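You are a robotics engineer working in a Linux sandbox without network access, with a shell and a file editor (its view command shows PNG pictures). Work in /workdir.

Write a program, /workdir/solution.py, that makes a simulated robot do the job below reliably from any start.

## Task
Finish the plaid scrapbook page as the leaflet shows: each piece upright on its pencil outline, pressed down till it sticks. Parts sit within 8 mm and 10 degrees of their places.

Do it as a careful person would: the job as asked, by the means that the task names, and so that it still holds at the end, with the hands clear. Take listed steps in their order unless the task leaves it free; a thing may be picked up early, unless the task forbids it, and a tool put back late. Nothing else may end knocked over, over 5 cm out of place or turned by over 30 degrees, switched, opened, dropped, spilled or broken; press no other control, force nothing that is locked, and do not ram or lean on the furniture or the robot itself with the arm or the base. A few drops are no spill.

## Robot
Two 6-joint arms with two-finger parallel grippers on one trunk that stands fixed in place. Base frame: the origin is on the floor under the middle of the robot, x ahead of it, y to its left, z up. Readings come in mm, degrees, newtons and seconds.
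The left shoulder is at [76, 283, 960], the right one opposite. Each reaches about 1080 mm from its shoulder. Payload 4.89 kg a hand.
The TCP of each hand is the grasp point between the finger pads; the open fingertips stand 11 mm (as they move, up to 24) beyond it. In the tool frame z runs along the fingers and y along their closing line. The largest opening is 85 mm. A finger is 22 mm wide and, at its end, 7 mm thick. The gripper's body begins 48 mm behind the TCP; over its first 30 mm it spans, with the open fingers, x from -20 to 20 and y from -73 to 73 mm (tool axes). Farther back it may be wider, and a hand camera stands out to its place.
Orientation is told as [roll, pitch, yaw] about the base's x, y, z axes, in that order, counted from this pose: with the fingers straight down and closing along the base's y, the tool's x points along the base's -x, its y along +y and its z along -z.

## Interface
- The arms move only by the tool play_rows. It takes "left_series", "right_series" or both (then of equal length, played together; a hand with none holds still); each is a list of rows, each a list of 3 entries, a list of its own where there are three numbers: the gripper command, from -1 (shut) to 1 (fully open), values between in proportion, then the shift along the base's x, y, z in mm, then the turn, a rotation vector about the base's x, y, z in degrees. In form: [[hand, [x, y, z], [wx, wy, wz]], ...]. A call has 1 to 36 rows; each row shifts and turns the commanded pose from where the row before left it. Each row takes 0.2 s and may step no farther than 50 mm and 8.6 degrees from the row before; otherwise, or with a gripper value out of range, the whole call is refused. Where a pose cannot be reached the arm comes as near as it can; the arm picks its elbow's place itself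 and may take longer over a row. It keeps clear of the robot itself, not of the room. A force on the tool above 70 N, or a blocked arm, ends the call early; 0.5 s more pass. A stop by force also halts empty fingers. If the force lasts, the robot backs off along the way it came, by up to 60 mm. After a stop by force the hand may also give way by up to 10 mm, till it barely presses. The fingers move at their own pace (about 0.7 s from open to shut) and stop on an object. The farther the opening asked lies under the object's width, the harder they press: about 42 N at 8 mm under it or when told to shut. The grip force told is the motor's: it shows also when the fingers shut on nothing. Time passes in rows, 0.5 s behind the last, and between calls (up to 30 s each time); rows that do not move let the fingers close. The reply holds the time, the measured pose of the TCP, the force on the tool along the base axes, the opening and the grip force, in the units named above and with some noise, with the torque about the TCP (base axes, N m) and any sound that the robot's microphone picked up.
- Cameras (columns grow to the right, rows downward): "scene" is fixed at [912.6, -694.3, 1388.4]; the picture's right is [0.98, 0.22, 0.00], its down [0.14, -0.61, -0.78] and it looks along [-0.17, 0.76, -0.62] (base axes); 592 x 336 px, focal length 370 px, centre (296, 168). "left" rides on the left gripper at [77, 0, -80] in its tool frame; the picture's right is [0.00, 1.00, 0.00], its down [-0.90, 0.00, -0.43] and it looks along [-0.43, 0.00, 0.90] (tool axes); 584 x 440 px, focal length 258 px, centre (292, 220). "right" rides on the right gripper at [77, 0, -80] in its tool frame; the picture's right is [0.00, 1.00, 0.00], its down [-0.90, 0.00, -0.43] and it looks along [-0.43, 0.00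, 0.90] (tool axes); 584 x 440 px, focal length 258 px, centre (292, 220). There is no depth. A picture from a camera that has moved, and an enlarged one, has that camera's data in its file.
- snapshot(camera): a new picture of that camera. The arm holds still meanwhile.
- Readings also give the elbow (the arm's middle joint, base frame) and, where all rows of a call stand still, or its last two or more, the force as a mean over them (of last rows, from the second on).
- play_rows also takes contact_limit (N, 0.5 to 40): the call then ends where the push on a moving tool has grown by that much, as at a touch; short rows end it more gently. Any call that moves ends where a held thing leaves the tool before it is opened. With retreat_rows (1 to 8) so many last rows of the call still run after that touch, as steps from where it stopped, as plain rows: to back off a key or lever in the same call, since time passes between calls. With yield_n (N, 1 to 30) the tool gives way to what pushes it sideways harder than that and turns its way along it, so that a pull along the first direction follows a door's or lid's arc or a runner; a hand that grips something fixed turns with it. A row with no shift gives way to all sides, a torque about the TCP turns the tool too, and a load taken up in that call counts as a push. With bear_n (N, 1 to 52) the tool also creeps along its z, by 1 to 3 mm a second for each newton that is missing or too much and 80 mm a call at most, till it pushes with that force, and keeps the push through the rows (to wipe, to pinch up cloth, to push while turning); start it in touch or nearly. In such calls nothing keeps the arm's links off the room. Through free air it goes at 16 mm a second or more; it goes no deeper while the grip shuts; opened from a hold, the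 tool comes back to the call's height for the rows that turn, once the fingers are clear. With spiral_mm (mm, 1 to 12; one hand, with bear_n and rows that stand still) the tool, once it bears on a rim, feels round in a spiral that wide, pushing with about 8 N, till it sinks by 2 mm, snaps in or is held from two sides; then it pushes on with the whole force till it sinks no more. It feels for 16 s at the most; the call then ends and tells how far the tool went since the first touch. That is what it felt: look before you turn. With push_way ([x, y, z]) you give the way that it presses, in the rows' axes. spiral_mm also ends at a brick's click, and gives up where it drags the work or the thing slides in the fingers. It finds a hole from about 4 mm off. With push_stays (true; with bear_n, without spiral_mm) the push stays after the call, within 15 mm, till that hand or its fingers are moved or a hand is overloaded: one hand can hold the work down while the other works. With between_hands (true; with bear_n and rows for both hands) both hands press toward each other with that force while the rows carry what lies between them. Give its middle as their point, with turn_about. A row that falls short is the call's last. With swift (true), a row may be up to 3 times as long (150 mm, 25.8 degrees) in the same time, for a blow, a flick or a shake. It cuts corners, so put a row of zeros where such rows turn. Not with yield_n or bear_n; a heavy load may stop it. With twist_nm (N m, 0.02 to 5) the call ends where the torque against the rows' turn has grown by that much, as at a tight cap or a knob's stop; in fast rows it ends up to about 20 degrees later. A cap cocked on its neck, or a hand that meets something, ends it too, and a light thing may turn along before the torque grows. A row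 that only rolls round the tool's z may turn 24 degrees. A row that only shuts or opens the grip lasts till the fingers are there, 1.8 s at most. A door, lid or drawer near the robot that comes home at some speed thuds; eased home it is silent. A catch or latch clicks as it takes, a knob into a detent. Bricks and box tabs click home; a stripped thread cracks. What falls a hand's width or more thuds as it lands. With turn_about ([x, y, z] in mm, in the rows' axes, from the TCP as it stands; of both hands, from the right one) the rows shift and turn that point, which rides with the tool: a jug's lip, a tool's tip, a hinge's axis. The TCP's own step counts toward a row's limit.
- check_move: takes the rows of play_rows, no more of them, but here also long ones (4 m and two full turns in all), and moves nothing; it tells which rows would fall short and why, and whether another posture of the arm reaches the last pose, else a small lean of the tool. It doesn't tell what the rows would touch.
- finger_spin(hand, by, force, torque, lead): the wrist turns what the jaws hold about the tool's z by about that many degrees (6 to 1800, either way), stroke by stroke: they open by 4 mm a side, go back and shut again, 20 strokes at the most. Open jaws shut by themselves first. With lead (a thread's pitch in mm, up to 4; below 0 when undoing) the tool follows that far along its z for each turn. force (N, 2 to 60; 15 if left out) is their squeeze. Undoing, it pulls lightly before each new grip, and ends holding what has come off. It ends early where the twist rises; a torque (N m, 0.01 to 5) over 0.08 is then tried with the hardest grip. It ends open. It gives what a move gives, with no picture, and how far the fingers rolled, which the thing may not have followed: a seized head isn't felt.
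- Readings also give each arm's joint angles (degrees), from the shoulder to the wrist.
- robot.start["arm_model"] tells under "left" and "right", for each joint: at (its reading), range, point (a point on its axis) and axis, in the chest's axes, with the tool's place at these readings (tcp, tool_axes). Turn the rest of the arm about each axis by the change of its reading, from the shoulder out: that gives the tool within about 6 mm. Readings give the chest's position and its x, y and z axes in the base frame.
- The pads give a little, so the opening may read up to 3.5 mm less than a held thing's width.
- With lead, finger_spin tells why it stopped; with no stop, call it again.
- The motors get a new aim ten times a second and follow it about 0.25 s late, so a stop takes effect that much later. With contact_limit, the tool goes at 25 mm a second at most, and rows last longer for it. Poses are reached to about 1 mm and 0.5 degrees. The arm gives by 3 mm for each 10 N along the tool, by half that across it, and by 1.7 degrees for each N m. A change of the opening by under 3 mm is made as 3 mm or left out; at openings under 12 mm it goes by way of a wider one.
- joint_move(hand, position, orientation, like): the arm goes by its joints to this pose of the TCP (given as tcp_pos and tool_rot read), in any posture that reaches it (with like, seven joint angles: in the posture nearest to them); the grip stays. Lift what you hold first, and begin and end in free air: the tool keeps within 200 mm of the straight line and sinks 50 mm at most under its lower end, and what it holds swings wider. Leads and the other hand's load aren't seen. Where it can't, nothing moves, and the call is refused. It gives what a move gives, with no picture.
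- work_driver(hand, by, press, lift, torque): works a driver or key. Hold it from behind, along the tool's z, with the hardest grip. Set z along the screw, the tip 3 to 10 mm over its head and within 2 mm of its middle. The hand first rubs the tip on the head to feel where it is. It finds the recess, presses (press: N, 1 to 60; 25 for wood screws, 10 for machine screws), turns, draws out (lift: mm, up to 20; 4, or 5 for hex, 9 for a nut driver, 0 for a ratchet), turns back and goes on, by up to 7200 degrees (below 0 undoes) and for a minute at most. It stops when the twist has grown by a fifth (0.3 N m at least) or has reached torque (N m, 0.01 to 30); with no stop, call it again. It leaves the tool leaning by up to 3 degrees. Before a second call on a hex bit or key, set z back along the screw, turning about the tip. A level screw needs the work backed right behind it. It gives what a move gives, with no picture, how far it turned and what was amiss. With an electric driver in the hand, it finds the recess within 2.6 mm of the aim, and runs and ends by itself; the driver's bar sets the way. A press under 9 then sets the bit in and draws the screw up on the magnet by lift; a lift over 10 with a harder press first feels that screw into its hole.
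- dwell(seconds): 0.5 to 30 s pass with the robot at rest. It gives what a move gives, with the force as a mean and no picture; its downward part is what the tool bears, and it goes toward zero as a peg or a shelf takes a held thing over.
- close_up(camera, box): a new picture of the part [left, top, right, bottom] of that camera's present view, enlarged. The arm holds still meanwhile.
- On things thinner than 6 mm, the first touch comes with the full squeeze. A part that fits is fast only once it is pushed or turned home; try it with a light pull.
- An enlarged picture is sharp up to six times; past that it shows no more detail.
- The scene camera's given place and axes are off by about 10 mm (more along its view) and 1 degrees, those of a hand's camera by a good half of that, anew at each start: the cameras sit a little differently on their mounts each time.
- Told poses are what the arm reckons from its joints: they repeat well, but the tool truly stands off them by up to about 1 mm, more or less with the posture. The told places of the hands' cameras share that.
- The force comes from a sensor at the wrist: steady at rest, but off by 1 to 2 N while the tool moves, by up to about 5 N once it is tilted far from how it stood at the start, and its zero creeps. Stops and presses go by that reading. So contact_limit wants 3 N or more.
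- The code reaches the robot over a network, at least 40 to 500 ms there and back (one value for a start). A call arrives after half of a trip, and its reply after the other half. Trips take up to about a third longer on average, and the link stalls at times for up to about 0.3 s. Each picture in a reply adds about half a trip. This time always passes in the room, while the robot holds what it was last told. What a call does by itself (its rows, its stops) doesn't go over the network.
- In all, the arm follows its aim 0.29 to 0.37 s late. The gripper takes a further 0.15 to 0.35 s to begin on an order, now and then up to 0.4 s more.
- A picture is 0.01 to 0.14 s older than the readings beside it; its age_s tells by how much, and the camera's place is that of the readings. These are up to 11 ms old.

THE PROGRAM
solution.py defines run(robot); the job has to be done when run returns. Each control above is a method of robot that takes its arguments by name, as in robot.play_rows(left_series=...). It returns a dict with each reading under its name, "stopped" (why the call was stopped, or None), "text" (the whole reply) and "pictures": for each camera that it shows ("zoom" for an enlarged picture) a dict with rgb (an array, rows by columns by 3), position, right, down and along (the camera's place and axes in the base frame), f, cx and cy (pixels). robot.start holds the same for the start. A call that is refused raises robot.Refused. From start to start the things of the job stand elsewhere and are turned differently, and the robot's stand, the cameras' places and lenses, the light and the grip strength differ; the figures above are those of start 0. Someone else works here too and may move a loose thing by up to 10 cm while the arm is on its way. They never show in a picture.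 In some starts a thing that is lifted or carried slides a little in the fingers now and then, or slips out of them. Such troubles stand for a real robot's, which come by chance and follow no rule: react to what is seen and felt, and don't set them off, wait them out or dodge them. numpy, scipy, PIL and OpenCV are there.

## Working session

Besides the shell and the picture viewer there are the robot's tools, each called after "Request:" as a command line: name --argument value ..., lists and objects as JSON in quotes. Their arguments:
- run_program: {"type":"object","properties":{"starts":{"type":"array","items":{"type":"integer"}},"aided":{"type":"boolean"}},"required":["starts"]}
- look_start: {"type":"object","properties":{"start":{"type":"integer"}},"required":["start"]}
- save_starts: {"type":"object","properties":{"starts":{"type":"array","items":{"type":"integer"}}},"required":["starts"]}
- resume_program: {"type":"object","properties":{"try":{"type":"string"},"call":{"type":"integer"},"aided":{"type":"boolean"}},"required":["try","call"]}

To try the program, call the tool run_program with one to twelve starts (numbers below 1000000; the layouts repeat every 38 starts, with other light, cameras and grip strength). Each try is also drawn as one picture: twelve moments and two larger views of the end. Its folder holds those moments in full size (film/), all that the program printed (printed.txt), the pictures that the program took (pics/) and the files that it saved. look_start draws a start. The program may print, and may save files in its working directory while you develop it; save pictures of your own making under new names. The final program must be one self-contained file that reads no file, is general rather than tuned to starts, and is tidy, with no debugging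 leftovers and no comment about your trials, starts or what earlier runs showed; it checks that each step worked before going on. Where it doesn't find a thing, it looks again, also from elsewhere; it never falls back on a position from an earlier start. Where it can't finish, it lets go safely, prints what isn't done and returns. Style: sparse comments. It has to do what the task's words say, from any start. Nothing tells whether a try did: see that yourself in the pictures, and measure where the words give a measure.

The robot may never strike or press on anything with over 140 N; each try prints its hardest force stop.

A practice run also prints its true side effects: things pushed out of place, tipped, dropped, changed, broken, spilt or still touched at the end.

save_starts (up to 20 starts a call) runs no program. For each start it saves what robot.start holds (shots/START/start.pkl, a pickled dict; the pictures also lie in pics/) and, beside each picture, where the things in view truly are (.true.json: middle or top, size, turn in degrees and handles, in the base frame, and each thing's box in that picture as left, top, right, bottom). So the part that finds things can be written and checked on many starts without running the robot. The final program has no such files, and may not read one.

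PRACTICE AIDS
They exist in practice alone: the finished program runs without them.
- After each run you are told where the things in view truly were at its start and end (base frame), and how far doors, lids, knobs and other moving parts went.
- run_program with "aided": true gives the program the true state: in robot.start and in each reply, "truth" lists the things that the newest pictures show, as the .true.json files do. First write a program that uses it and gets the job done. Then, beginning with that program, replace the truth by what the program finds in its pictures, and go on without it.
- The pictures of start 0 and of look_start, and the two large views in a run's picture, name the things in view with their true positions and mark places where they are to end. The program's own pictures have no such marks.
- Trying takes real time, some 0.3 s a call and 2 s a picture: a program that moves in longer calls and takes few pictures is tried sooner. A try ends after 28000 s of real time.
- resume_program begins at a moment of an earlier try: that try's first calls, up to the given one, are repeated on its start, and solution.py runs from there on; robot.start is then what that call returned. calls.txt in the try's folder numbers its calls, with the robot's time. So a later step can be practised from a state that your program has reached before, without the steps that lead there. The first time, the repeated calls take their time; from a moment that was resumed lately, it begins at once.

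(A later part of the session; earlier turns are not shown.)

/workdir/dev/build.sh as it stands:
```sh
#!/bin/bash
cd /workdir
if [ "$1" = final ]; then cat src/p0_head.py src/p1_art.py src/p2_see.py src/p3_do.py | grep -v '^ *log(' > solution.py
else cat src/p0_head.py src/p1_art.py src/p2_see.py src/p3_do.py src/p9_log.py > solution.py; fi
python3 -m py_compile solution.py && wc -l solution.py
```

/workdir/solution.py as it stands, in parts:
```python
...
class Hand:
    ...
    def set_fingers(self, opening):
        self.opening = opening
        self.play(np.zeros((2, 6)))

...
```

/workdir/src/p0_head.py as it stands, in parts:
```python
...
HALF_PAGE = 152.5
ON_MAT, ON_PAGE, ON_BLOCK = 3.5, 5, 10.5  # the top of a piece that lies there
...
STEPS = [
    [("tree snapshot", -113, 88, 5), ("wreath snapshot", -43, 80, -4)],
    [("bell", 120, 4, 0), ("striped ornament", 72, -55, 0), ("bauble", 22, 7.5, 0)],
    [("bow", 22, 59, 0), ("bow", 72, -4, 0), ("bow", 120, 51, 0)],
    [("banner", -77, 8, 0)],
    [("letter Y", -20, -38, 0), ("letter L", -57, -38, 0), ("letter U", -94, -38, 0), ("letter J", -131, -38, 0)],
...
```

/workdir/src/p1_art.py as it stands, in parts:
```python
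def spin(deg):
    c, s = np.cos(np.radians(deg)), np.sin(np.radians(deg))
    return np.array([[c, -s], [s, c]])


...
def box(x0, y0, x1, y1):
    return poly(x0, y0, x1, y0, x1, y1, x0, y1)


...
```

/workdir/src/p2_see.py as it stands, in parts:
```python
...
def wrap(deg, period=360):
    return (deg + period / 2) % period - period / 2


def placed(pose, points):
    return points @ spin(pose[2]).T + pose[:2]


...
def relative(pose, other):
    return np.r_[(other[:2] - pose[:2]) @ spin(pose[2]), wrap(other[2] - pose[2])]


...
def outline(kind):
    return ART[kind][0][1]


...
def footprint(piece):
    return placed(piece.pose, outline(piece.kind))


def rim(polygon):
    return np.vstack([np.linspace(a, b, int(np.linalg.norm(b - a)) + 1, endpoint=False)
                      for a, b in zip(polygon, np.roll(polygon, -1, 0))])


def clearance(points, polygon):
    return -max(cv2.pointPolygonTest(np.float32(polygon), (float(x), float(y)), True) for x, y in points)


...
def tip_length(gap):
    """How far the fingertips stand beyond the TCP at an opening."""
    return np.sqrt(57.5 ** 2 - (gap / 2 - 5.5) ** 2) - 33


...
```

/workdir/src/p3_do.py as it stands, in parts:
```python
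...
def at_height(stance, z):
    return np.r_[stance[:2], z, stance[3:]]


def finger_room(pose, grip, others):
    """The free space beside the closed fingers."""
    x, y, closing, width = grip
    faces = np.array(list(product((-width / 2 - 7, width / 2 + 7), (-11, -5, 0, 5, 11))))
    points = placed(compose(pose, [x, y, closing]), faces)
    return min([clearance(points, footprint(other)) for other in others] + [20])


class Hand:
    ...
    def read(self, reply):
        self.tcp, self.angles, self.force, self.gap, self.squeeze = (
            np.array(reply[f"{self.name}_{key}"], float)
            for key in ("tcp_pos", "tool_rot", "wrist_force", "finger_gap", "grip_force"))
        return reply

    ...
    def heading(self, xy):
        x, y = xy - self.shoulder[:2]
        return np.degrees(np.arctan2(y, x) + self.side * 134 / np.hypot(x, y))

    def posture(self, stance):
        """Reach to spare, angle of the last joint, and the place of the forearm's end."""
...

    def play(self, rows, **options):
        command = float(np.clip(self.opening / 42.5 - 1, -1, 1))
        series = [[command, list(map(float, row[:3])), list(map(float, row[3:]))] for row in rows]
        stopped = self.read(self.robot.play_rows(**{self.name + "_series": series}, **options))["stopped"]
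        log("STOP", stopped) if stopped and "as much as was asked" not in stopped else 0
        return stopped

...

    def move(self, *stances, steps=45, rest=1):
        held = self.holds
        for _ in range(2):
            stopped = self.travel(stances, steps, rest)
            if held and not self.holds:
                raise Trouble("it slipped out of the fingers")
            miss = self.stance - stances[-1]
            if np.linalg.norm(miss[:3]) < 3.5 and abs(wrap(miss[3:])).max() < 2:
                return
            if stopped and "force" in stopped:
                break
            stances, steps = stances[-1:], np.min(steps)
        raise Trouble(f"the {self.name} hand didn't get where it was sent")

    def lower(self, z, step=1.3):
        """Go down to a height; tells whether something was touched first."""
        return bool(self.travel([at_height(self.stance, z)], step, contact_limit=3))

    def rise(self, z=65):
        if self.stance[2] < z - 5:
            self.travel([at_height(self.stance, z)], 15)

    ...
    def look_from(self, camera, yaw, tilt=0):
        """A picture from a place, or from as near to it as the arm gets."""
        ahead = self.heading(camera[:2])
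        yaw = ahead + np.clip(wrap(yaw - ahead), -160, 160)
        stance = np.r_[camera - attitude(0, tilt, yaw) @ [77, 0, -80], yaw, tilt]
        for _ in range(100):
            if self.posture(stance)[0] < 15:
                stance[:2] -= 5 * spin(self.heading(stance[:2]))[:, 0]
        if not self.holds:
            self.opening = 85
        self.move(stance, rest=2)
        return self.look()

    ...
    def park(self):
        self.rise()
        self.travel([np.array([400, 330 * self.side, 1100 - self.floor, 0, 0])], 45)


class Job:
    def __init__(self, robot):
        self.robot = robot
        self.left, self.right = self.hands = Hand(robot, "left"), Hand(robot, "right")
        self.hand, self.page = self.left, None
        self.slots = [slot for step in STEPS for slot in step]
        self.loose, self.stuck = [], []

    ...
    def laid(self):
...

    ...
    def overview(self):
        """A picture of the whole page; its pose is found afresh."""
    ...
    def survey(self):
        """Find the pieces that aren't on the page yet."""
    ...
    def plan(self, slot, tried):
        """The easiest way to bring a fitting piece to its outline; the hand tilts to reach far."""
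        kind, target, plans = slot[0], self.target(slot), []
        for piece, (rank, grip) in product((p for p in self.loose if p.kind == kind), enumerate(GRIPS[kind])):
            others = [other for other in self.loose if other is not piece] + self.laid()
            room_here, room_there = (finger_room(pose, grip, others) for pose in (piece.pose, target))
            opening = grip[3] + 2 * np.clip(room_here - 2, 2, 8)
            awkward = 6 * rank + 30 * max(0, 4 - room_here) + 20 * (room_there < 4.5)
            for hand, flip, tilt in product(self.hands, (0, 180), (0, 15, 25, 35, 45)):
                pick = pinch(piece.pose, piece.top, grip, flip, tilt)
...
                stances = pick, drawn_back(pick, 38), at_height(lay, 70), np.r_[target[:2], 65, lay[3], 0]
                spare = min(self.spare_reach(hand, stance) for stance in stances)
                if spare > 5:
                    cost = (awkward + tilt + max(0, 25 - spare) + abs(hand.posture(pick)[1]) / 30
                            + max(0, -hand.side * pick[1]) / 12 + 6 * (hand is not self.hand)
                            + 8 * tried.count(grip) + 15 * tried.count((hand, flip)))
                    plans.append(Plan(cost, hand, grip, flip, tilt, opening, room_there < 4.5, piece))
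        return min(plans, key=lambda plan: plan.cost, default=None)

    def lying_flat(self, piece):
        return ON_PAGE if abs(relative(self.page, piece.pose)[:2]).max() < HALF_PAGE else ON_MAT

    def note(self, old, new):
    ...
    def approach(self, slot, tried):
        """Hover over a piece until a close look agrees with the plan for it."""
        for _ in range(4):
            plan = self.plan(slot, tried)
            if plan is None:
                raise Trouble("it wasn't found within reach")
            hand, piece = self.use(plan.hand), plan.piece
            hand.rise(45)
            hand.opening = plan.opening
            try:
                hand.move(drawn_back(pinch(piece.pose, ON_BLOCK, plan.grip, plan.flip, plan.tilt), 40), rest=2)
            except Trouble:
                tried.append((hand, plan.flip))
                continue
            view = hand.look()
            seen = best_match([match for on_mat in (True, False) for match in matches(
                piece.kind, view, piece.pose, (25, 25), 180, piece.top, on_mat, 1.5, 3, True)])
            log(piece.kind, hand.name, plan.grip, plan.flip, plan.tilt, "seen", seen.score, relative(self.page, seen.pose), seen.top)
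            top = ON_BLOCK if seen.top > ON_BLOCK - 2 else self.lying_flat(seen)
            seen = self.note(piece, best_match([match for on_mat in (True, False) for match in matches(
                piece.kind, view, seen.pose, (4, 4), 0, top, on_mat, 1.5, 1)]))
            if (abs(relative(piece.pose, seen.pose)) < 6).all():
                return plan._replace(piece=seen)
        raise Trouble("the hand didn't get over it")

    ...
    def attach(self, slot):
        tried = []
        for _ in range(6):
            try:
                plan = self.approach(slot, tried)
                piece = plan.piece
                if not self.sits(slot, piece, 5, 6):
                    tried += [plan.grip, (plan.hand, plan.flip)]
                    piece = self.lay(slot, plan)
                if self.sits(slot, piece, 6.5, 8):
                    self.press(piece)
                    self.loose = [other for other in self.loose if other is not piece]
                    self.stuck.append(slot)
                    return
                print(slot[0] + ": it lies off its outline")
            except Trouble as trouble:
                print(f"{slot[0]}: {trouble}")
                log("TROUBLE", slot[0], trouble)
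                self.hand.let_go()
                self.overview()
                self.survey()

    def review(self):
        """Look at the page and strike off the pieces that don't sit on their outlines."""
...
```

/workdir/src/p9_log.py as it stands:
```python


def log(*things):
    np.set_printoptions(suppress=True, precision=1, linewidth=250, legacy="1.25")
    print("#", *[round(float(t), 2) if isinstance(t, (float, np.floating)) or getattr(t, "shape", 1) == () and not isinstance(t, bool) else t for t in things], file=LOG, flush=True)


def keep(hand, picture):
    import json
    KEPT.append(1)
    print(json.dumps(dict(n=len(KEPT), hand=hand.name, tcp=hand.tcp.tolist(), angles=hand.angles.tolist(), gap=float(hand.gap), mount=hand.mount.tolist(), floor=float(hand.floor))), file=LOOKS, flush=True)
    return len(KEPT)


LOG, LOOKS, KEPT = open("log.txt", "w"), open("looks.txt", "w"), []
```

```bash
cd /workdir && cat > dev/moved.py <<'E'
import sys,re,glob,numpy as np
N={'tree snapshot':[(-370,75)],'wreath snapshot':[(-370,-70)],'bauble':[(-270,105)],'striped ornament':[(-270,0)],'bell':[(-270,-105)],'bow':[(-200,100),(-200,0),(-200,-100)],'banner':[(300,110)],'letter U':[(205,20)],'letter Y':[(270,20)],'letter J':[(335,20)],'letter L':[(400,20)],'tag':[(235,-85)],'disc':[(330,-85),(398,-85)]}
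nums=lambda s:[float(x) for x in re.findall(r'-?\d+\.?\d*(?:e-?\d+)?',s)]
for d in sys.argv[1:]:
  for f in sorted(glob.glob(f'/workdir/runs/{d}*/log.txt')):
    out=[];first=True;pg=[]
    for l in open(f):
        t=l[2:].strip()
        if t.startswith('survey') and first:
            first=False; items=t[7:].split('; ')
            if len(items)!=16: out.append(f'first survey {len(items)}')
            for it in items:
                k=re.match(r'[A-Za-z ]+?(?= \d)',it).group(); n=nums(it)
                if min(np.hypot(n[1]-a,n[2]-b) for a,b in N[k])>7 or abs(n[3])>4 or n[0]<.67: out.append('S:'+it)
        elif ' seen ' in t:
            k=re.split(' (left|right) ',t)[0]; n=nums(t.split(' seen ')[1])
            if min(np.hypot(n[1]-a,n[2]-b) for a,b in N[k])>8 or abs(n[3])>4: out.append(f'{k} {n}')
        elif t.startswith('page'):
            n=nums(t)
            if max(map(abs,n[1:]))>2.5 or n[0]<.75: out.append(t)
        elif t.startswith('again'): out.append(t)
        elif t.startswith('held') and max(map(abs,nums(t)[1:]))>3.2: out.append(t)
    print(f.split('/')[-2],out)
E
python3 dev/moved.py 019 020 | cut -c1-330
```

```text
019_start1 []
019_start11 []
019_start16 []
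019_start2 []
019_start3 []
019_start5 []
019_start7 ['tag [0.77, -67.0, -103.6, 1.3, 4.79]']
019_start8 ['page 0.96 [ 2.9 -1.   0.2]', 'page 0.71 [0.6 0.5 0.3]', 'disc [0.95, 392.2, -91.0, -0.3, 13.98]', 'bauble [0.95, 14.7, 7.3, -0.1, 3.35]', 'bauble [0.96, 14.0, 8.8, 0.6, 5.55]', 'bauble [0.95, 12.6, 7.5, 0.1, 3.31]', 'bauble [0.96, 14.0, 7.8, 0.4, 4.5]', 'bauble [0.94, 15.0, 7.7, 0.1, 3.32]', 'bauble [0.96, 13.8, 8.8
020_start10 []
020_start12 []
020_start13 []
020_start14 []
020_start17 ['bow [0.96, -167.4, 3.9, 1.4, 5.16]', 'bow [0.97, -166.4, 5.1, -1.6, 4.76]', 'bow [0.96, -167.3, 3.4, 1.0, 6.24]', 'bow [0.96, -166.8, 3.5, 1.3, 6.09]', 'bow [0.96, -170.8, 4.2, -0.5, 10.12]', 'held 0.85 [3.5 1.3 0.4]']
020_start18 []
020_start19 ['held 0.94 [-0.7  4.6 -1.7]', 'banner [0.85, 213.1, 86.5, 0.4, 3.05]']
020_start20 []
020_start24 []
020_start27 []
020_start6 []
020_start9 []
```

```bash
cd /workdir && python3 - <<'E'
p='src/p2_see.py'; s=open(p).read()
s=s.replace('''def rim(polygon):''','''def block_under(piece):
    return placed(piece.pose, .45 * box(*outline(piece.kind).min(0), *outline(piece.kind).max(0)))


def rim(polygon):''')
open(p,'w').write(s)

p='src/p3_do.py'; s=open(p).read()
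s=s.replace('''def finger_room(pose, grip, others):''','''def finger_room(pose, grip, obstacles):''')
s=s.replace("return min([clearance(points, footprint(other)) for other in others] + [20])","return min([clearance(points, polygon) for polygon in obstacles] + [20])")
a=s.index("    def play("); b=s.index("    def move(")
s=s[:a]+'''    def within_reach(self, stance, spare):
        for _ in range(100):
            if self.posture(stance)[0] >= spare:
                break
            stance = stance - np.r_[4 * spin(self.heading(stance[:2]))[:, 0], 0, 0, 0]
        return stance

    def play(self, rows, **options):
        command = float(np.clip(self.opening / 42.5 - 1, -1, 1))
        series = [[command, list(map(float, row[:3])), list(map(float, row[3:]))] for row in rows]
        stopped = self.read(self.robot.play_rows(**{self.name + "_series": series}, **options))["stopped"]
        log("STOP", stopped) if stopped and "as much as was asked" not in stopped else 0
        return stopped

    def travel(self, stances, steps, rest=0, **options):
        """Go through the stances as straight as the reach allows; tells why it was stopped, if it was."""
        corners = np.array([self.stance, *stances])
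        for corner in corners:
            ahead = self.heading(corner[:2])
            corner[3] = ahead + wrap(corner[3] - ahead)
        path = [corners[0]]
        for goal, step in zip(corners[1:], np.broadcast_to(steps, len(stances))):
            change = goal - path[-1]
            count = max(np.linalg.norm(change[:3]) / step, np.linalg.norm(change[3:]) / 8, 1)
            between = np.linspace(path[-1], goal, int(np.ceil(count)) + 1)[1:-1]
            path += [self.within_reach(stance, 2) for stance in between] + [goal]
        path = np.array(path + path[-1:] * rest)
        angles = np.vstack([self.angles, np.c_[np.zeros(len(path)), path[:, 4], path[:, 3]][1:]])
        turns = Rotation.from_euler("xyz", angles, degrees=True)
        rows = np.c_[np.diff(path[:, :3], axis=0), (turns[1:] * turns[:-1].inv()).as_rotvec(degrees=True)]
        parts = 1 + np.int32(np.maximum(np.linalg.norm(rows[:, :3], axis=1) / 49, np.linalg.norm(rows[:, 3:], axis=1) / 8.5))
        rows = np.repeat(rows / parts[:, None], parts, 0)
        for first in range(0, len(rows), 36):
            stopped = self.play(rows[first:first + 36], **options)
            if stopped:
                return stopped

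'''+s[b:]
s=s.replace('''        for _ in range(100):
            if self.posture(stance)[0] < 15:
                stance[:2] -= 5 * spin(self.heading(stance[:2]))[:, 0]
        if not self.holds:
            self.opening = 85
        self.move(stance, rest=2)''','''        if not self.holds:
            self.opening = 85
        self.move(self.within_reach(stance, 15), rest=2)''')
s=s.replace('''            if stopped and "force" in stopped:''','''            log("MISS", miss, self.posture(self.stance)[:2], self.posture(stances[-1])[:2])
            if stopped and "force" in stopped:''')
s=s.replace("self.loose, self.stuck = [], []","self.loose, self.stuck, self.homes = [], [], []")
s=s.replace('''            others = [other for other in self.loose if other is not piece] + self.laid()
            room_here, room_there = (finger_room(pose, grip, others) for pose in (piece.pose, target))''','''            obstacles = [footprint(other) for other in self.loose + self.laid() if other is not piece]
            obstacles += [block_under(home) for home in self.homes]
            room_here, room_there = (finger_room(pose, grip, obstacles) for pose in (piece.pose, target))''')
s=s.replace('''            awkward = 6 * rank + 30 * max(0, 4 - room_here) + 20 * (room_there < 4.5)''','''            awkward = 6 * rank + 30 * max(0, 4 - room_here) + 20 * (room_there < 4.5) + 25 * tried.count(grip)
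            awkward -= 60 * self.on_page(piece)''')
s=s.replace('''+ 6 * (hand is not self.hand)
                            + 8 * tried.count(grip) + 15 * tried.count((hand, flip)))''','''+ 6 * (hand is not self.hand)
                            + 12 * tried.count((hand, flip)))''')
s=s.replace('''    def lying_flat(self, piece):
        return ON_PAGE if abs(relative(self.page, piece.pose)[:2]).max() < HALF_PAGE else ON_MAT
''','''    def on_page(self, piece):
        return abs(relative(self.page, piece.pose)[:2]).max() < HALF_PAGE

    def lying_flat(self, piece):
        return ON_PAGE if self.on_page(piece) else ON_MAT
''')
s=s.replace("seen.top > ON_BLOCK - 2","seen.top > ON_BLOCK - 3")
s=s.replace('''            self.survey()
            for step in STEPS:''','''            self.survey()
            self.homes = self.homes or [piece for piece in self.loose if not self.on_page(piece)]
            for step in STEPS:''')
open(p,'w').write(s)
E
dev/build.sh; tail -3 runs/020_start9/calls.txt;  sed -n 296,304p runs/020_start9/calls.txt | tr '\n' ';'
cat src/p0_head.py src/p1_art.py src/p2_see.py src/p3_do.py src/p9_log.py > solution.py && cat >> solution.py <<'E'

def run(robot):
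    """flick test"""
    np.set_printoptions(suppress=True,precision=1,linewidth=200)
    job=Job(robot); h=job.right; h.floor=747.5; job.hand=h
    job.page=np.r_[np.array([972,-110])-spin(-45)@[298,109],-45]
    job.overview()
    h.opening=0
    s=np.r_[placed(job.page,np.array([175.,-40])),70,45,0]
    h.move(s,at_height(s,tip_length(0)+4),steps=(45,15))
    print(h.lower(tip_length(0)-6),h.tips)
    d=spin(job.page[2])@[-1,0]
    h.play(np.array([[0,0,0,0,0,0]]*2))
    print(h.play(np.array([[*(d*75),0,0,0,0],[0,0,0,0,0,0],[0,0,0,0,0,0]]),swift=True))
    h.rise()
    job.overview(); print(job.page)
    h.park()
E
```

```text
971 solution.py
302 572.2 s play_rows
303 572.3 s snapshot
304 576.7 s play_rows
296 561.0 s play_rows;297 561.2 s snapshot;298 563.5 s play_rows;299 565.4 s play_rows;300 567.4 s play_rows;301 568.7 s play_rows;302 572.2 s play_rows;303 572.3 s snapshot;304 576.7 s play_rows;
```

Request:
resume_program --try "020_start9" --call 304

```text
start 9: the program ran to its end; ended at 595 s after 10 calls; force stops 0; side effects: none; picture: runs/022_start9/film.png
truly, at the start (base frame, mm): chipboard bauble middle [566.0, 290.0, 755.0], turned -45.0 degrees; striped ornament middle [492.0, 216.0, 755.0], turned -45.0 degrees; chipboard bell middle [417.0, 141.0, 755.0], turned -45.0 degrees; chipboard bow middle [611.0, 237.0, 755.0], turned -45.0 degrees; chipboard bow middle [541.0, 166.0, 755.0], turned -45.0 degrees; chipboard bow middle [470.0, 95.0, 755.0], turned -45.0 degrees; matted snapshot middle [474.0, 339.0, 755.0], turned -45.0 degrees; matted snapshot middle [371.0, 237.0, 755.0], turned -45.0 degrees; title banner middle [972.0, -110.0, 755.0], turned -45.0 degrees; letter j tile middle [933.0, -198.0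, 755.0], turned -45.0 degrees; letter u tile middle [841.0, -106.0, 755.0], turned -45.0 degrees; letter l tile middle [979.0, -244.0, 755.0], turned -45.0 degrees; letter y tile middle [887.0, -152.0, 755.0], turned -45.0 degrees; date tag middle [788.0, -202.0, 755.0], turned -45.0 degrees; snowflake disc middle [856.0, -269.0, 755.0], turned -45.0 degrees; snowflake disc middle [904.0, -317.0, 755.0], turned -45.0 degrees
truly, at the end (base frame, mm): chipboard bauble middle [688.0, 47.0, 750.0], turned -47.0 degrees; striped ornament middle [676.0, -33.0, 750.0], turned -48.0 degrees; chipboard bell middle [751.0, -28.0, 750.0], turned -47.0 degrees; chipboard bow middle [726.0, 82.0, 751.0], turned -47.0 degrees; chipboard bow middle [713.0, 3.0, 750.0], turned -48.0 degrees; chipboard bow middle [786.0, 4.0, 751.0], turned -48.0 degrees; matted snapshot middle [655.0, 200.0, 750.0], turned -42.0 degrees; matted snapshot middle [697.0, 143.0, 750.0], turned -51.0 degrees; title banner middle [620.0, 119.0, 750.0], turned -47.0 degrees; letter j tile middle [550.0, 128.0, 751.0], turned -47.0 degrees; letter u tile middle [576.0, 100.0, 750.0], turned -47.0 degrees; letter l tile middle [599.0, 74.0, 750.0], turned -48.0 degrees; letter y tile middle [626.0, 47.0, 750.0], turned -46.0 degrees; date tag middle [530.0, 49.0, 750.0], turned -44.0 degrees; snowflake disc middle [591.0, -29.0, 750.0], turned -47.0 degrees; snowflake disc middle [662.0, -107.0, 751.0], turned -47.0 degrees
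True -1.5532448561000933
None
[658.8  56.5 -46.8]
```

```bash
cd /workdir && cat > dev/rigid.py <<'E'
import numpy as np,sys
def res(a,b):
    a=np.array(a,float).reshape(-1,2);b=np.array(b,float).reshape(-1,2)
    A=a-a.mean(0);B=b-b.mean(0);t=np.arctan2((A[:,0]*B[:,1]-A[:,1]*B[:,0]).sum(),(A*B).sum())
    R=np.array([[np.cos(t),-np.sin(t)],[np.sin(t),np.cos(t)]]);print(np.degrees(t).round(1),(b.mean(0)-a.mean(0)).round(1),np.linalg.norm(A@R.T-B,axis=1).round(1))
before=[709,15,700,-65,775,-58,746,52,736,-28,809,-24,670,167,714,112,638,84,568,91,595,64,619,39,647,12,551,11,615,-65,689,-140]
E
cd dev; python3 -c "
from rigid import *
res(before,[688,47,676,-33,751,-28,726,82,713,3,786,4,655,200,697,143,620,119,550,128,576,100,599,74,626,47,530,49,591,-29,662,-107])"; cd ..; sed -n 286,297p runs/020_start9/calls.txt | tr '\n' ';'
python3 - <<'E'
s=open('/workdir/solution.py').read()
s=s.replace('''    job.overview()
    h.opening=0
''','''    print(h.gap,h.tips); h.set_fingers(h.gap+6); h.rise()
    job.overview()
    h.opening=0
''')
open('/workdir/solution.py','w').write(s)
E
```

```text
-2.2 [-20.9  33.2] [0.1 0.3 0.6 0.6 0.3 0.4 0.3 0.7 0.5 0.3 0.3 0.4 0.7 0.1 0.4 0.2]
286 542.6 s play_rows;287 542.8 s snapshot;288 545.5 s play_rows;289 547.4 s play_rows;290 549.4 s play_rows;291 553.9 s play_rows;292 554.1 s snapshot;293 555.7 s play_rows;294 557.5 s play_rows;295 559.0 s play_rows;296 561.0 s play_rows;297 561.2 s snapshot;
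```

Request:
resume_program --try "020_start9" --call 293

```text
start 9: the program ran to its end; ended at 577 s after 12 calls; force stops 0; side effects: none; picture: runs/023_start9/film.png
truly, at the start (base frame, mm): chipboard bauble middle [566.0, 290.0, 755.0], turned -45.0 degrees; striped ornament middle [492.0, 216.0, 755.0], turned -45.0 degrees; chipboard bell middle [417.0, 141.0, 755.0], turned -45.0 degrees; chipboard bow middle [611.0, 237.0, 755.0], turned -45.0 degrees; chipboard bow middle [541.0, 166.0, 755.0], turned -45.0 degrees; chipboard bow middle [470.0, 95.0, 755.0], turned -45.0 degrees; matted snapshot middle [474.0, 339.0, 755.0], turned -45.0 degrees; matted snapshot middle [371.0, 237.0, 755.0], turned -45.0 degrees; title banner middle [972.0, -110.0, 755.0], turned -45.0 degrees; letter j tile middle [933.0, -198.0, 755.0], turned -45.0 degrees; letter u tile middle [841.0, -106.0, 755.0], turned -45.0 degrees; letter l tile middle [979.0, -244.0, 755.0], turned -45.0 degrees; letter y tile middle [887.0, -152.0, 755.0], turned -45.0 degrees; date tag middle [788.0, -202.0, 755.0], turned -45.0 degrees; snowflake disc middle [856.0, -269.0, 755.0], turned -45.0 degrees; snowflake disc middle [904.0, -317.0, 755.0], turned -45.0 degrees
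truly, at the end (base frame, mm): chipboard bauble middle [695.0, 29.0, 751.0], turned -45.0 degrees; striped ornament middle [686.0, -51.0, 750.0], turned -46.0 degrees; chipboard bell middle [761.0, -44.0, 750.0], turned -45.0 degrees; chipboard bow middle [732.0, 65.0, 751.0], turned -45.0 degrees; chipboard bow middle [722.0, -14.0, 750.0], turned -46.0 degrees; chipboard bow middle [795.0, -10.0, 751.0], turned -46.0 degrees; matted snapshot middle [656.0, 181.0, 750.0], turned -40.0 degrees; matted snapshot middle [700.0, 126.0, 751.0], turned -49.0 degrees; title banner middle [625.0, 99.0, 751.0], turned -45.0 degrees; letter j tile middle [554.0, 105.0, 751.0], turned -45.0 degrees; letter u tile middle [581.0, 78.0, 751.0], turned -45.0 degrees; letter l tile middle [605.0, 53.0, 751.0], turned -46.0 degrees; letter y tile middle [633.0, 27.0, 750.0], turned -44.0 degrees; date tag middle [539.0, 25.0, 750.0], turned -42.0 degrees; snowflake disc middle [601.0, -51.0, 751.0], turned -45.0 degrees; snowflake disc middle [675.0, -126.0, 751.0], turned -45.0 degrees
43.9 6.8863935419377995
True -1.3363520850167632
None
[666.1  38.2 -44.8]
```

```bash
cd /workdir; ls; cat dev/build.sh; wc -l src/*; cat src/p0_head.py
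```

```text
__pycache__
dev
pics
runs
shots
solution.py
src
start0
#!/bin/bash
cd /workdir
if [ "$1" = final ]; then cat src/p0_head.py src/p1_art.py src/p2_see.py src/p3_do.py | grep -v '^ *log(' > solution.py
else cat src/p0_head.py src/p1_art.py src/p2_see.py src/p3_do.py src/p9_log.py > solution.py; fi
python3 -m py_compile solution.py && wc -l solution.py
   47 src/p0_head.py
   99 src/p1_art.py
  326 src/p2_see.py
  484 src/p3_do.py
   15 src/p9_log.py
  971 total
"""Finish the plaid scrapbook page: lay each piece on its pencil outline and press it down.

Lengths are in mm and angles in degrees. A flat pose is [x, y, angle] in the base frame.
Heights count from the top of the page, as the hand in use has felt it.
"""
from collections import Counter, namedtuple
from functools import lru_cache
from itertools import product

import cv2
import numpy as np
from scipy.ndimage import gaussian_filter1d
from scipy.optimize import least_squares, minimize
from scipy.spatial.transform import Rotation

HALF_PAGE = 152.5
ON_MAT, ON_PAGE, ON_BLOCK = 3.5, 5, 10.5  # the top of a piece that lies there
GRIP_DEPTH = 4  # keeps the fingers off the sticky underside
CARRY, HOVER = 22, 9
PRESS_FORCE = 25
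WEAK_MATCH, FAIR_MATCH, GOOD_MATCH = .4, .5, .65

# The leaflet's steps: each piece's outline as (x, y, angle) from the middle of the page.
STEPS = [
    [("tree snapshot", -113, 88, 5), ("wreath snapshot", -43, 80, -4)],
    [("bell", 120, 4, 0), ("striped ornament", 72, -55, 0), ("bauble", 22, 7.5, 0)],
    [("bow", 22, 59, 0), ("bow", 72, -4, 0), ("bow", 120, 51, 0)],
    [("banner", -77, 8, 0)],
    [("letter Y", -20, -38, 0), ("letter L", -57, -38, 0), ("letter U", -94, -38, 0), ("letter J", -131, -38, 0)],
    [("disc", 12, -115, 0), ("disc", 118, -115, 0), ("tag", -88, -106, 3)],
]

# Where a piece can be pinched, best first: (x, y, direction of closing, width).
GRIPS = {
    "tree snapshot": [(0, 8, 0, 57), (0, -12, 0, 57)],
    "wreath snapshot": [(0, 10, 0, 57), (0, -12, 0, 57)],
    "bauble": [(0, 3, 0, 42), (0, 0, 90, 66)],
    "striped ornament": [(0, 1, 0, 42), (0, 12, 0, 42), (0, 0, 90, 66)],
    "bell": [(0, -19, 0, 42), (0, 0, 90, 58)],
    "bow": [(0, 3, 0, 38), (0, 0, 90, 21)],
    "banner": [(x, 0, 90, 26) for x in (0, -25, 25, -45, 45)],
    "disc": [(0, 0, a, 34) for a in (0, 90, 45, 135)],
    "tag": [(x, 0, 90, 44) for x in (0, -18, 25)],
    **{"letter " + c: [(0, 0, 90, 38), (0, 0, 0, 29)] for c in "JULY"},
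}
```

```bash
cd /workdir; cat -n src/p3_do.py | sed -n 1,380p
```

```text
     1	
     2	
     3	def attitude(roll, tilt, yaw):
     4	    return Rotation.from_euler("xyz", [roll, tilt, yaw], degrees=True).as_matrix() * [-1, 1, -1]
     5	
     6	
     7	def tip_drop(gap, tilt):
     8	    """How far the lowest corner of a fingertip lies below the TCP."""
     9	    return tip_length(gap) * np.cos(np.radians(tilt)) + 9.7 * abs(np.sin(np.radians(tilt)))
    10	
    11	
    12	def pinch(pose, top, grip, flip, tilt):
    13	    """The stance [x, y, z, yaw, tilt] that pinches a piece, with the pads square to its edges."""
    14	    x, y, closing, width = grip
    15	    yaw = pose[2] + closing + 90 + flip
    16	    back = spin(yaw)[:, 0] * (tip_length(width) - 10) * np.sin(np.radians(tilt))
    17	    return np.r_[placed(pose, np.array([x, y])) + back, top - GRIP_DEPTH + tip_drop(width, tilt), yaw, tilt]
    18	
    19	
    20	def drawn_back(stance, by):
    21	    return stance - np.r_[attitude(0, stance[4], stance[3])[:, 2] * by, 0, 0]
    22	
    23	
    24	def at_height(stance, z):
    25	    return np.r_[stance[:2], z, stance[3:]]
    26	
    27	
    28	def finger_room(pose, grip, obstacles):
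    29	    """The free space beside the closed fingers."""
    30	    x, y, closing, width = grip
    31	    faces = np.array(list(product((-width / 2 - 7, width / 2 + 7), (-11, -5, 0, 5, 11))))
    32	    points = placed(compose(pose, [x, y, closing]), faces)
    33	    return min([clearance(points, polygon) for polygon in obstacles] + [20])
    34	
    35	
    36	class Hand:
    37	    def __init__(self, robot, name):
    38	        self.robot, self.name, self.side = robot, name, 1 if name == "left" else -1
    39	        self.mount, self.floor, self.opening, self.page_pattern = np.zeros(6), 750, 85, None
    40	        self.shoulder = np.array([60, 420 * self.side, 960])
    41	        self.read(robot.start)
    42	
    43	    def read(self, reply):
    44	        self.tcp, self.angles, self.force, self.gap, self.squeeze = (
    45	            np.array(reply[f"{self.name}_{key}"], float)
    46	            for key in ("tcp_pos", "tool_rot", "wrist_force", "finger_gap", "grip_force"))
    47	        return reply
    48	
    49	    @property
    50	    def stance(self):
    51	        return np.r_[self.tcp - [0, 0, self.floor], self.angles[2], self.angles[1]]
    52	
    53	    @property
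    54	    def tips(self):
    55	        return self.stance[2] - tip_drop(self.gap, self.angles[1])
    56	
    57	    @property
    58	    def holds(self):
    59	        return self.opening > 0 and self.gap > self.opening + 1.5 and self.squeeze > 2
    60	
    61	    def heading(self, xy):
    62	        x, y = xy - self.shoulder[:2]
    63	        return np.degrees(np.arctan2(y, x) + self.side * 134 / np.hypot(x, y))
    64	
    65	    def posture(self, stance):
    66	        """Reach to spare, angle of the last joint, and the place of the forearm's end."""
    67	        tool = attitude(0, stance[4], stance[3])
    68	        wrist = stance[:3] + [0, 0, self.floor] - 242.2 * tool[:, 2]
    69	        across = np.r_[spin(self.heading(wrist[:2]))[:, 1], 0]
    70	        link = np.cross(tool[:, 2], across)
    71	        link /= np.linalg.norm(link)
    72	        end = wrist - 100 * link + 134 * self.side * across
    73	        roll = np.degrees(np.arctan2(tool[:, 1] @ link, -tool[:, 0] @ link))
    74	        return 817 - np.linalg.norm(end - self.shoulder), roll, end - [0, 0, self.floor]
    75	
    76	    def within_reach(self, stance, spare):
    77	        for _ in range(100):
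    78	            if self.posture(stance)[0] >= spare:
    79	                break
    80	            stance = stance - np.r_[4 * spin(self.heading(stance[:2]))[:, 0], 0, 0, 0]
    81	        return stance
    82	
    83	    def play(self, rows, **options):
    84	        command = float(np.clip(self.opening / 42.5 - 1, -1, 1))
    85	        series = [[command, list(map(float, row[:3])), list(map(float, row[3:]))] for row in rows]
    86	        stopped = self.read(self.robot.play_rows(**{self.name + "_series": series}, **options))["stopped"]
    87	        log("STOP", stopped) if stopped and "as much as was asked" not in stopped else 0
    88	        return stopped
    89	
    90	    def travel(self, stances, steps, rest=0, **options):
    91	        """Go through the stances as straight as the reach allows; tells why it was stopped, if it was."""
    92	        corners = np.array([self.stance, *stances])
    93	        for corner in corners:
    94	            ahead = self.heading(corner[:2])
    95	            corner[3] = ahead + wrap(corner[3] - ahead)
    96	        path = [corners[0]]
    97	        for goal, step in zip(corners[1:], np.broadcast_to(steps, len(stances))):
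    98	            change = goal - path[-1]
    99	            count = max(np.linalg.norm(change[:3]) / step, np.linalg.norm(change[3:]) / 8, 1)
   100	            between = np.linspace(path[-1], goal, int(np.ceil(count)) + 1)[1:-1]
   101	            path += [self.within_reach(stance, 2) for stance in between] + [goal]
   102	        path = np.array(path + path[-1:] * rest)
   103	        angles = np.vstack([self.angles, np.c_[np.zeros(len(path)), path[:, 4], path[:, 3]][1:]])
   104	        turns = Rotation.from_euler("xyz", angles, degrees=True)
   105	        rows = np.c_[np.diff(path[:, :3], axis=0), (turns[1:] * turns[:-1].inv()).as_rotvec(degrees=True)]
   106	        parts = 1 + np.int32(np.maximum(np.linalg.norm(rows[:, :3], axis=1) / 49, np.linalg.norm(rows[:, 3:], axis=1) / 8.5))
   107	        rows = np.repeat(rows / parts[:, None], parts, 0)
   108	        for first in range(0, len(rows), 36):
   109	            stopped = self.play(rows[first:first + 36], **options)
   110	            if stopped:
   111	                return stopped
   112	
   113	    def move(self, *stances, steps=45, rest=1):
   114	        held = self.holds
   115	        for _ in range(2):
   116	            stopped = self.travel(stances, steps, rest)
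   117	            if held and not self.holds:
   118	                raise Trouble("it slipped out of the fingers")
   119	            miss = self.stance - stances[-1]
   120	            if np.linalg.norm(miss[:3]) < 3.5 and abs(wrap(miss[3:])).max() < 2:
   121	                return
   122	            log("MISS", miss, self.posture(self.stance)[:2], self.posture(stances[-1])[:2])
   123	            if stopped and "force" in stopped:
   124	                break
   125	            stances, steps = stances[-1:], np.min(steps)
   126	        raise Trouble(f"the {self.name} hand didn't get where it was sent")
   127	
   128	    def lower(self, z, step=1.3):
   129	        """Go down to a height; tells whether something was touched first."""
   130	        return bool(self.travel([at_height(self.stance, z)], step, contact_limit=3))
   131	
   132	    def rise(self, z=65):
   133	        if self.stance[2] < z - 5:
   134	            self.travel([at_height(self.stance, z)], 15)
   135	
   136	    def set_fingers(self, opening):
   137	        self.opening = opening
   138	        self.play(np.zeros((2, 6)))
   139	
   140	    def look(self):
   141	        picture = self.robot.snapshot(camera=self.name)["pictures"][self.name]
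   142	        log("look", keep(self, picture))
   143	        return View(picture, self.tcp, attitude(*self.angles), self.gap, self.mount, self.floor)
   144	
   145	    def look_from(self, camera, yaw, tilt=0):
   146	        """A picture from a place, or from as near to it as the arm gets."""
   147	        ahead = self.heading(camera[:2])
   148	        yaw = ahead + np.clip(wrap(yaw - ahead), -160, 160)
   149	        stance = np.r_[camera - attitude(0, tilt, yaw) @ [77, 0, -80], yaw, tilt]
   150	        if not self.holds:
   151	            self.opening = 85
   152	        self.move(self.within_reach(stance, 15), rest=2)
   153	        return self.look()
   154	
   155	    def let_go(self):
   156	        """Set down whatever is held, and rise."""
   157	        if self.holds:
   158	            self.lower(tip_drop(self.gap, self.angles[1]) - 10, 2)
   159	            self.set_fingers(self.gap + 5)
   160	        self.rise()
   161	
   162	    def park(self):
   163	        self.rise()
   164	        self.travel([np.array([400, 330 * self.side, 1100 - self.floor, 0, 0])], 45)
   165	
   166	
   167	class Job:
   168	    def __init__(self, robot):
   169	        self.robot = robot
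   170	        self.left, self.right = self.hands = Hand(robot, "left"), Hand(robot, "right")
   171	        self.hand, self.page = self.left, None
   172	        self.slots = [slot for step in STEPS for slot in step]
   173	        self.loose, self.stuck, self.homes = [], [], []
   174	
   175	    def use(self, hand):
   176	        if hand is not self.hand:
   177	            self.hand.park()
   178	            self.hand = hand
   179	        return hand
   180	
   181	    def target(self, slot):
   182	        return compose(self.page, slot[1:])
   183	
   184	    def laid(self):
   185	        return [Piece(1, slot[0], self.target(slot), ON_PAGE) for slot in self.stuck]
   186	
   187	    def over_page(self, x, y, z, turn, tilt=0):
   188	        camera = compose(self.page, [x, y, turn])
   189	        return self.hand.look_from(np.r_[camera[:2], z], camera[2], tilt)
   190	
   191	    def set_up(self):
   192	        """Find the page and fit both hands' cameras to it, looking from elsewhere if need be."""
   193	        hand = self.use(self.right)
   194	        for x, y, yaw in (600, -40, 0), (600, -250, 0), (560, 120, 0), (450, -100, 45), (640, -150, -60):
   195	            try:
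   196	                self.use(hand)
   197	                view = hand.look_from(np.array([x, y, 1280 - hand.floor]), yaw)
   198	                page, z = spot_page(view)
   199	                self.page, floor, _ = fit_page([view], page, hand.floor + z, hand.mount, (30, .01, .01), (12, 5))
   200	                for each in self.right, self.left:
   201	                    each.floor = floor
   202	                    self.calibrate(self.use(each))
   203	                return
   204	            except Trouble as trouble:
   205	                print("looking for the page:", trouble)
   206	        raise Trouble("the page wasn't found")
   207	
   208	    def calibrate(self, hand):
   209	        self.page[2] = wrap(self.page[2] + 45, 90) - 45
   210	        views = [self.over_page(*place) for place in (
   211	            (0, 0, 300, 0, 20), (0, 70, 250, -90), (-100, -100, 150, -90), (-100, -110, 150, 90),
   212	            (90, -60, 240, 90), (-90, 40, 240, 90), (20, 0, 340, 180))]
   213	        page, hand.floor, mount = fit_page(views, self.page, hand.floor, np.zeros(6), (30, 8, 1), (20, 6, 2.5))
   214	        self.page = upright_page(views, page)
   215	        hand.floor += self.feel_page(hand)
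   216	        self.page, _, hand.mount = fit_page(views, self.page, hand.floor, mount, (.01, 8, 1), (2.5,))
   217	        hand.page_pattern = page_pattern(views, self.page, 1.5)
   218	
   219	    def feel_page(self, hand):
   220	        hand.opening = 0
   221	        for x, y in (0, 0), (0, -70), (-60, 30):
   222	            above = np.r_[placed(self.page, np.array([x, y])), 70, hand.stance[3], 0]
   223	            hand.move(above, at_height(above, tip_length(0) + 9), steps=(45, 15))
   224	            touched = hand.lower(tip_length(0) - 6)
   225	            height = hand.tips
   226	            hand.rise()
   227	            if touched and abs(height) < 3.5:
   228	                return height
   229	        raise Trouble("the page wasn't felt where it was seen")
   230	
   231	    def overview(self):
   232	        """A picture of the whole page; its pose is found afresh."""
   233	        for x, y, z in (0, -20, 320), (0, -90, 430):
   234	            view = self.over_page(x, y, z, 90, 15)
   235	            page, _ = spot_page(view, [0])
   236	            page[2] = self.page[2] + wrap(page[2] - self.page[2], 90)
   237	            try:
   238	                self.page = fit_page([view], page, self.hand.floor, self.hand.mount, (.01, .01, .01), (10, 3))[0]
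   239	                return view
   240	            except Trouble as trouble:
   241	                print("looking at the page:", trouble)
   242	        raise Trouble("the page wasn't found")
   243	
   244	    def track_page(self, view, piece, leeway):
   245	        """Follow the loose page by its plaid. That repeats, so only a small shift can be trusted."""
   246	        for other in self.laid() + [piece]:
   247	            view.hide(footprint(other), other.top)
   248	        score, page, _ = self.hand.page_pattern.fit([view], self.page, 0)
   249	        log("page", score, relative(self.page, page))
   250	        followed = score > FAIR_MATCH and abs(relative(self.page, page)).max() < leeway
   251	        if followed:
   252	            self.page = page
   253	        return followed
   254	
   255	    def survey(self):
   256	        """Find the pieces that aren't on the page yet."""
   257	        wanted = Counter(slot[0] for slot in self.slots if slot not in self.stuck)
   258	        found = []
   259	        for x, y, z in (280, -60, 380), (60, -60, 300), (330, 30, 330), (300, -160, 450):
   260	            hands = sorted(self.hands, key=lambda hand: hand is not self.hand)
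   261	            views = [self.over_page(-self.use(hand).side * x, y, z, 90) for hand in hands]
   262	            for on_mat in True, False:
   263	                for (hand, view), kind in product(zip(hands, views), wanted):
   264	                    around = compose(self.page, [-hand.side * x, 0, 0])
   265	                    found += matches(kind, view, around, (280, 240), 180, 8, on_mat, 2.5, 3 + 2 * wanted[kind])
   266	                self.loose = sort_out(found, wanted, self.laid())
   267	                log("survey", "; ".join(f"{p.kind} {p.score:.2f} {relative(self.page, p.pose).round().astype(int)}" for p in self.loose))
   268	                if sum(piece.score > GOOD_MATCH for piece in self.loose) == sum(wanted.values()):
   269	                    return
   270	
   271	    def spare_reach(self, hand, stance):
   272	        """Reach to spare, or less than none if the wrist can't turn so or comes near the leaflet."""
   273	        spare, roll, forearm = hand.posture(stance)
   274	        camera = stance[:3] + attitude(0, stance[4], stance[3]) @ [77, 0, -80]
   275	        behind = max(relative(self.page, point)[1] + size - .55 * point[2]
   276	                     for point, size in ((forearm, 65), (camera, 35)))
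   277	        return spare if abs(roll) < 170 and behind < 215 else -1
   278	
   279	    def plan(self, slot, tried):
   280	        """The easiest way to bring a fitting piece to its outline; the hand tilts to reach far."""
   281	        kind, target, plans = slot[0], self.target(slot), []
   282	        for piece, (rank, grip) in product((p for p in self.loose if p.kind == kind), enumerate(GRIPS[kind])):
   283	            obstacles = [footprint(other) for other in self.loose + self.laid() if other is not piece]
   284	            obstacles += [block_under(home) for home in self.homes]
   285	            room_here, room_there = (finger_room(pose, grip, obstacles) for pose in (piece.pose, target))
   286	            opening = grip[3] + 2 * np.clip(room_here - 2, 2, 8)
   287	            awkward = 6 * rank + 30 * max(0, 4 - room_here) + 20 * (room_there < 4.5) + 25 * tried.count(grip)
   288	            awkward -= 60 * self.on_page(piece)
   289	            for hand, flip, tilt in product(self.hands, (0, 180), (0, 15, 25, 35, 45)):
   290	                pick = pinch(piece.pose, piece.top, grip, flip, tilt)
   291	                lay = pinch(target, ON_PAGE, grip, flip, tilt)
   292	                stances = pick, drawn_back(pick, 38), at_height(lay, 70), np.r_[target[:2], 65, lay[3], 0]
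   293	                spare = min(self.spare_reach(hand, stance) for stance in stances)
   294	                if spare > 5:
   295	                    cost = (awkward + tilt + max(0, 25 - spare) + abs(hand.posture(pick)[1]) / 30
   296	                            + max(0, -hand.side * pick[1]) / 12 + 6 * (hand is not self.hand)
   297	                            + 12 * tried.count((hand, flip)))
   298	                    plans.append(Plan(cost, hand, grip, flip, tilt, opening, room_there < 4.5, piece))
   299	        return min(plans, key=lambda plan: plan.cost, default=None)
   300	
   301	    def on_page(self, piece):
   302	        return abs(relative(self.page, piece.pose)[:2]).max() < HALF_PAGE
   303	
   304	    def lying_flat(self, piece):
   305	        return ON_PAGE if self.on_page(piece) else ON_MAT
   306	
   307	    def note(self, old, new):
   308	        self.loose = [new if piece is old else piece for piece in self.loose]
   309	        return new
   310	
   311	    def approach(self, slot, tried):
   312	        """Hover over a piece until a close look agrees with the plan for it."""
   313	        for _ in range(4):
   314	            plan = self.plan(slot, tried)
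   315	            if plan is None:
   316	                raise Trouble("it wasn't found within reach")
   317	            hand, piece = self.use(plan.hand), plan.piece
   318	            hand.rise(45)
   319	            hand.opening = plan.opening
   320	            try:
   321	                hand.move(drawn_back(pinch(piece.pose, ON_BLOCK, plan.grip, plan.flip, plan.tilt), 40), rest=2)
   322	            except Trouble:
   323	                tried.append((hand, plan.flip))
   324	                continue
   325	            view = hand.look()
   326	            seen = best_match([match for on_mat in (True, False) for match in matches(
   327	                piece.kind, view, piece.pose, (25, 25), 180, piece.top, on_mat, 1.5, 3, True)])
   328	            log(piece.kind, hand.name, plan.grip, plan.flip, plan.tilt, "seen", seen.score, relative(self.page, seen.pose), seen.top)
   329	            top = ON_BLOCK if seen.top > ON_BLOCK - 3 else self.lying_flat(seen)
   330	            seen = self.note(piece, best_match([match for on_mat in (True, False) for match in matches(
   331	                piece.kind, view, seen.pose, (4, 4), 0, top, on_mat, 1.5, 1)]))
   332	            if (abs(relative(piece.pose, seen.pose)) < 6).all():
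   333	                return plan._replace(piece=seen)
   334	        raise Trouble("the hand didn't get over it")
   335	
   336	    def pick(self, plan):
   337	        """Pinch a piece by its edges; if the fingers close on air, it lies lower."""
   338	        hand, piece, width = plan.hand, plan.piece, plan.grip[3]
   339	        for top in sorted({piece.top, self.lying_flat(piece)}, reverse=True):
   340	            stance = pinch(piece.pose, top, plan.grip, plan.flip, plan.tilt)
   341	            hand.move(at_height(stance, stance[2] + GRIP_DEPTH + 6), steps=10)
   342	            if hand.lower(stance[2], 2) and hand.stance[2] > stance[2] + 1.5:
   343	                raise Trouble("a finger met something")
   344	            hand.set_fingers(width - 5)
   345	            log("grip", hand.gap, hand.squeeze, "depth", top - hand.tips, hand.force)
   346	            if hand.holds and abs(hand.gap - width) < 3.5:
   347	                return
   348	            hand.set_fingers(plan.opening)
   349	        raise Trouble("the fingers missed it")
   350	
   351	    def line_up(self, slot, plan):
   352	        """Carry the piece until a look shows it just over its outline."""
   353	        hand, drop = plan.hand, tip_drop(plan.grip[3], plan.tilt)
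   354	        in_hand = relative(plan.piece.pose, hand.stance[[0, 1, 3]])
   355	        level, leeway = drop + CARRY, 3
   356	
   357	        def aim(z):
   358	            x, y, yaw = compose(self.target(slot), in_hand)
   359	            return np.array([x, y, z, yaw, plan.tilt])
   360	
   361	        for _ in range(4):
   362	            hand.move(at_height(hand.stance, max(level, hand.stance[2])), aim(level), aim(drop + HOVER),
   363	                      steps=(5, 30, 7), rest=2)
   364	            view = hand.look()
   365	            held = best_match(matches(slot[0], view, self.target(slot), (15, 15), 30, hand.tips + GRIP_DEPTH,
   366	                                      False, 1.5, 2), WEAK_MATCH)
   367	            in_hand = relative(held.pose, hand.stance[[0, 1, 3]])
   368	            if not self.track_page(view, held, leeway):
   369	                hand.rise()
   370	                self.overview()
   371	                leeway = 8
   372	            elif self.sits(slot, held, 6, 6):
   373	                log("held", held.score, relative(self.target(slot), held.pose))
   374	                return hand.move(aim(drop + ON_PAGE + 1.3))
   375	            log("again", held.score, relative(self.target(slot), held.pose))
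   376	        raise Trouble("it couldn't be lined up")
   377	
   378	    def lay(self, slot, plan):
   379	        """Take a piece to its outline and set it down; tells how it lies then."""
   380	        hand = plan.hand
```

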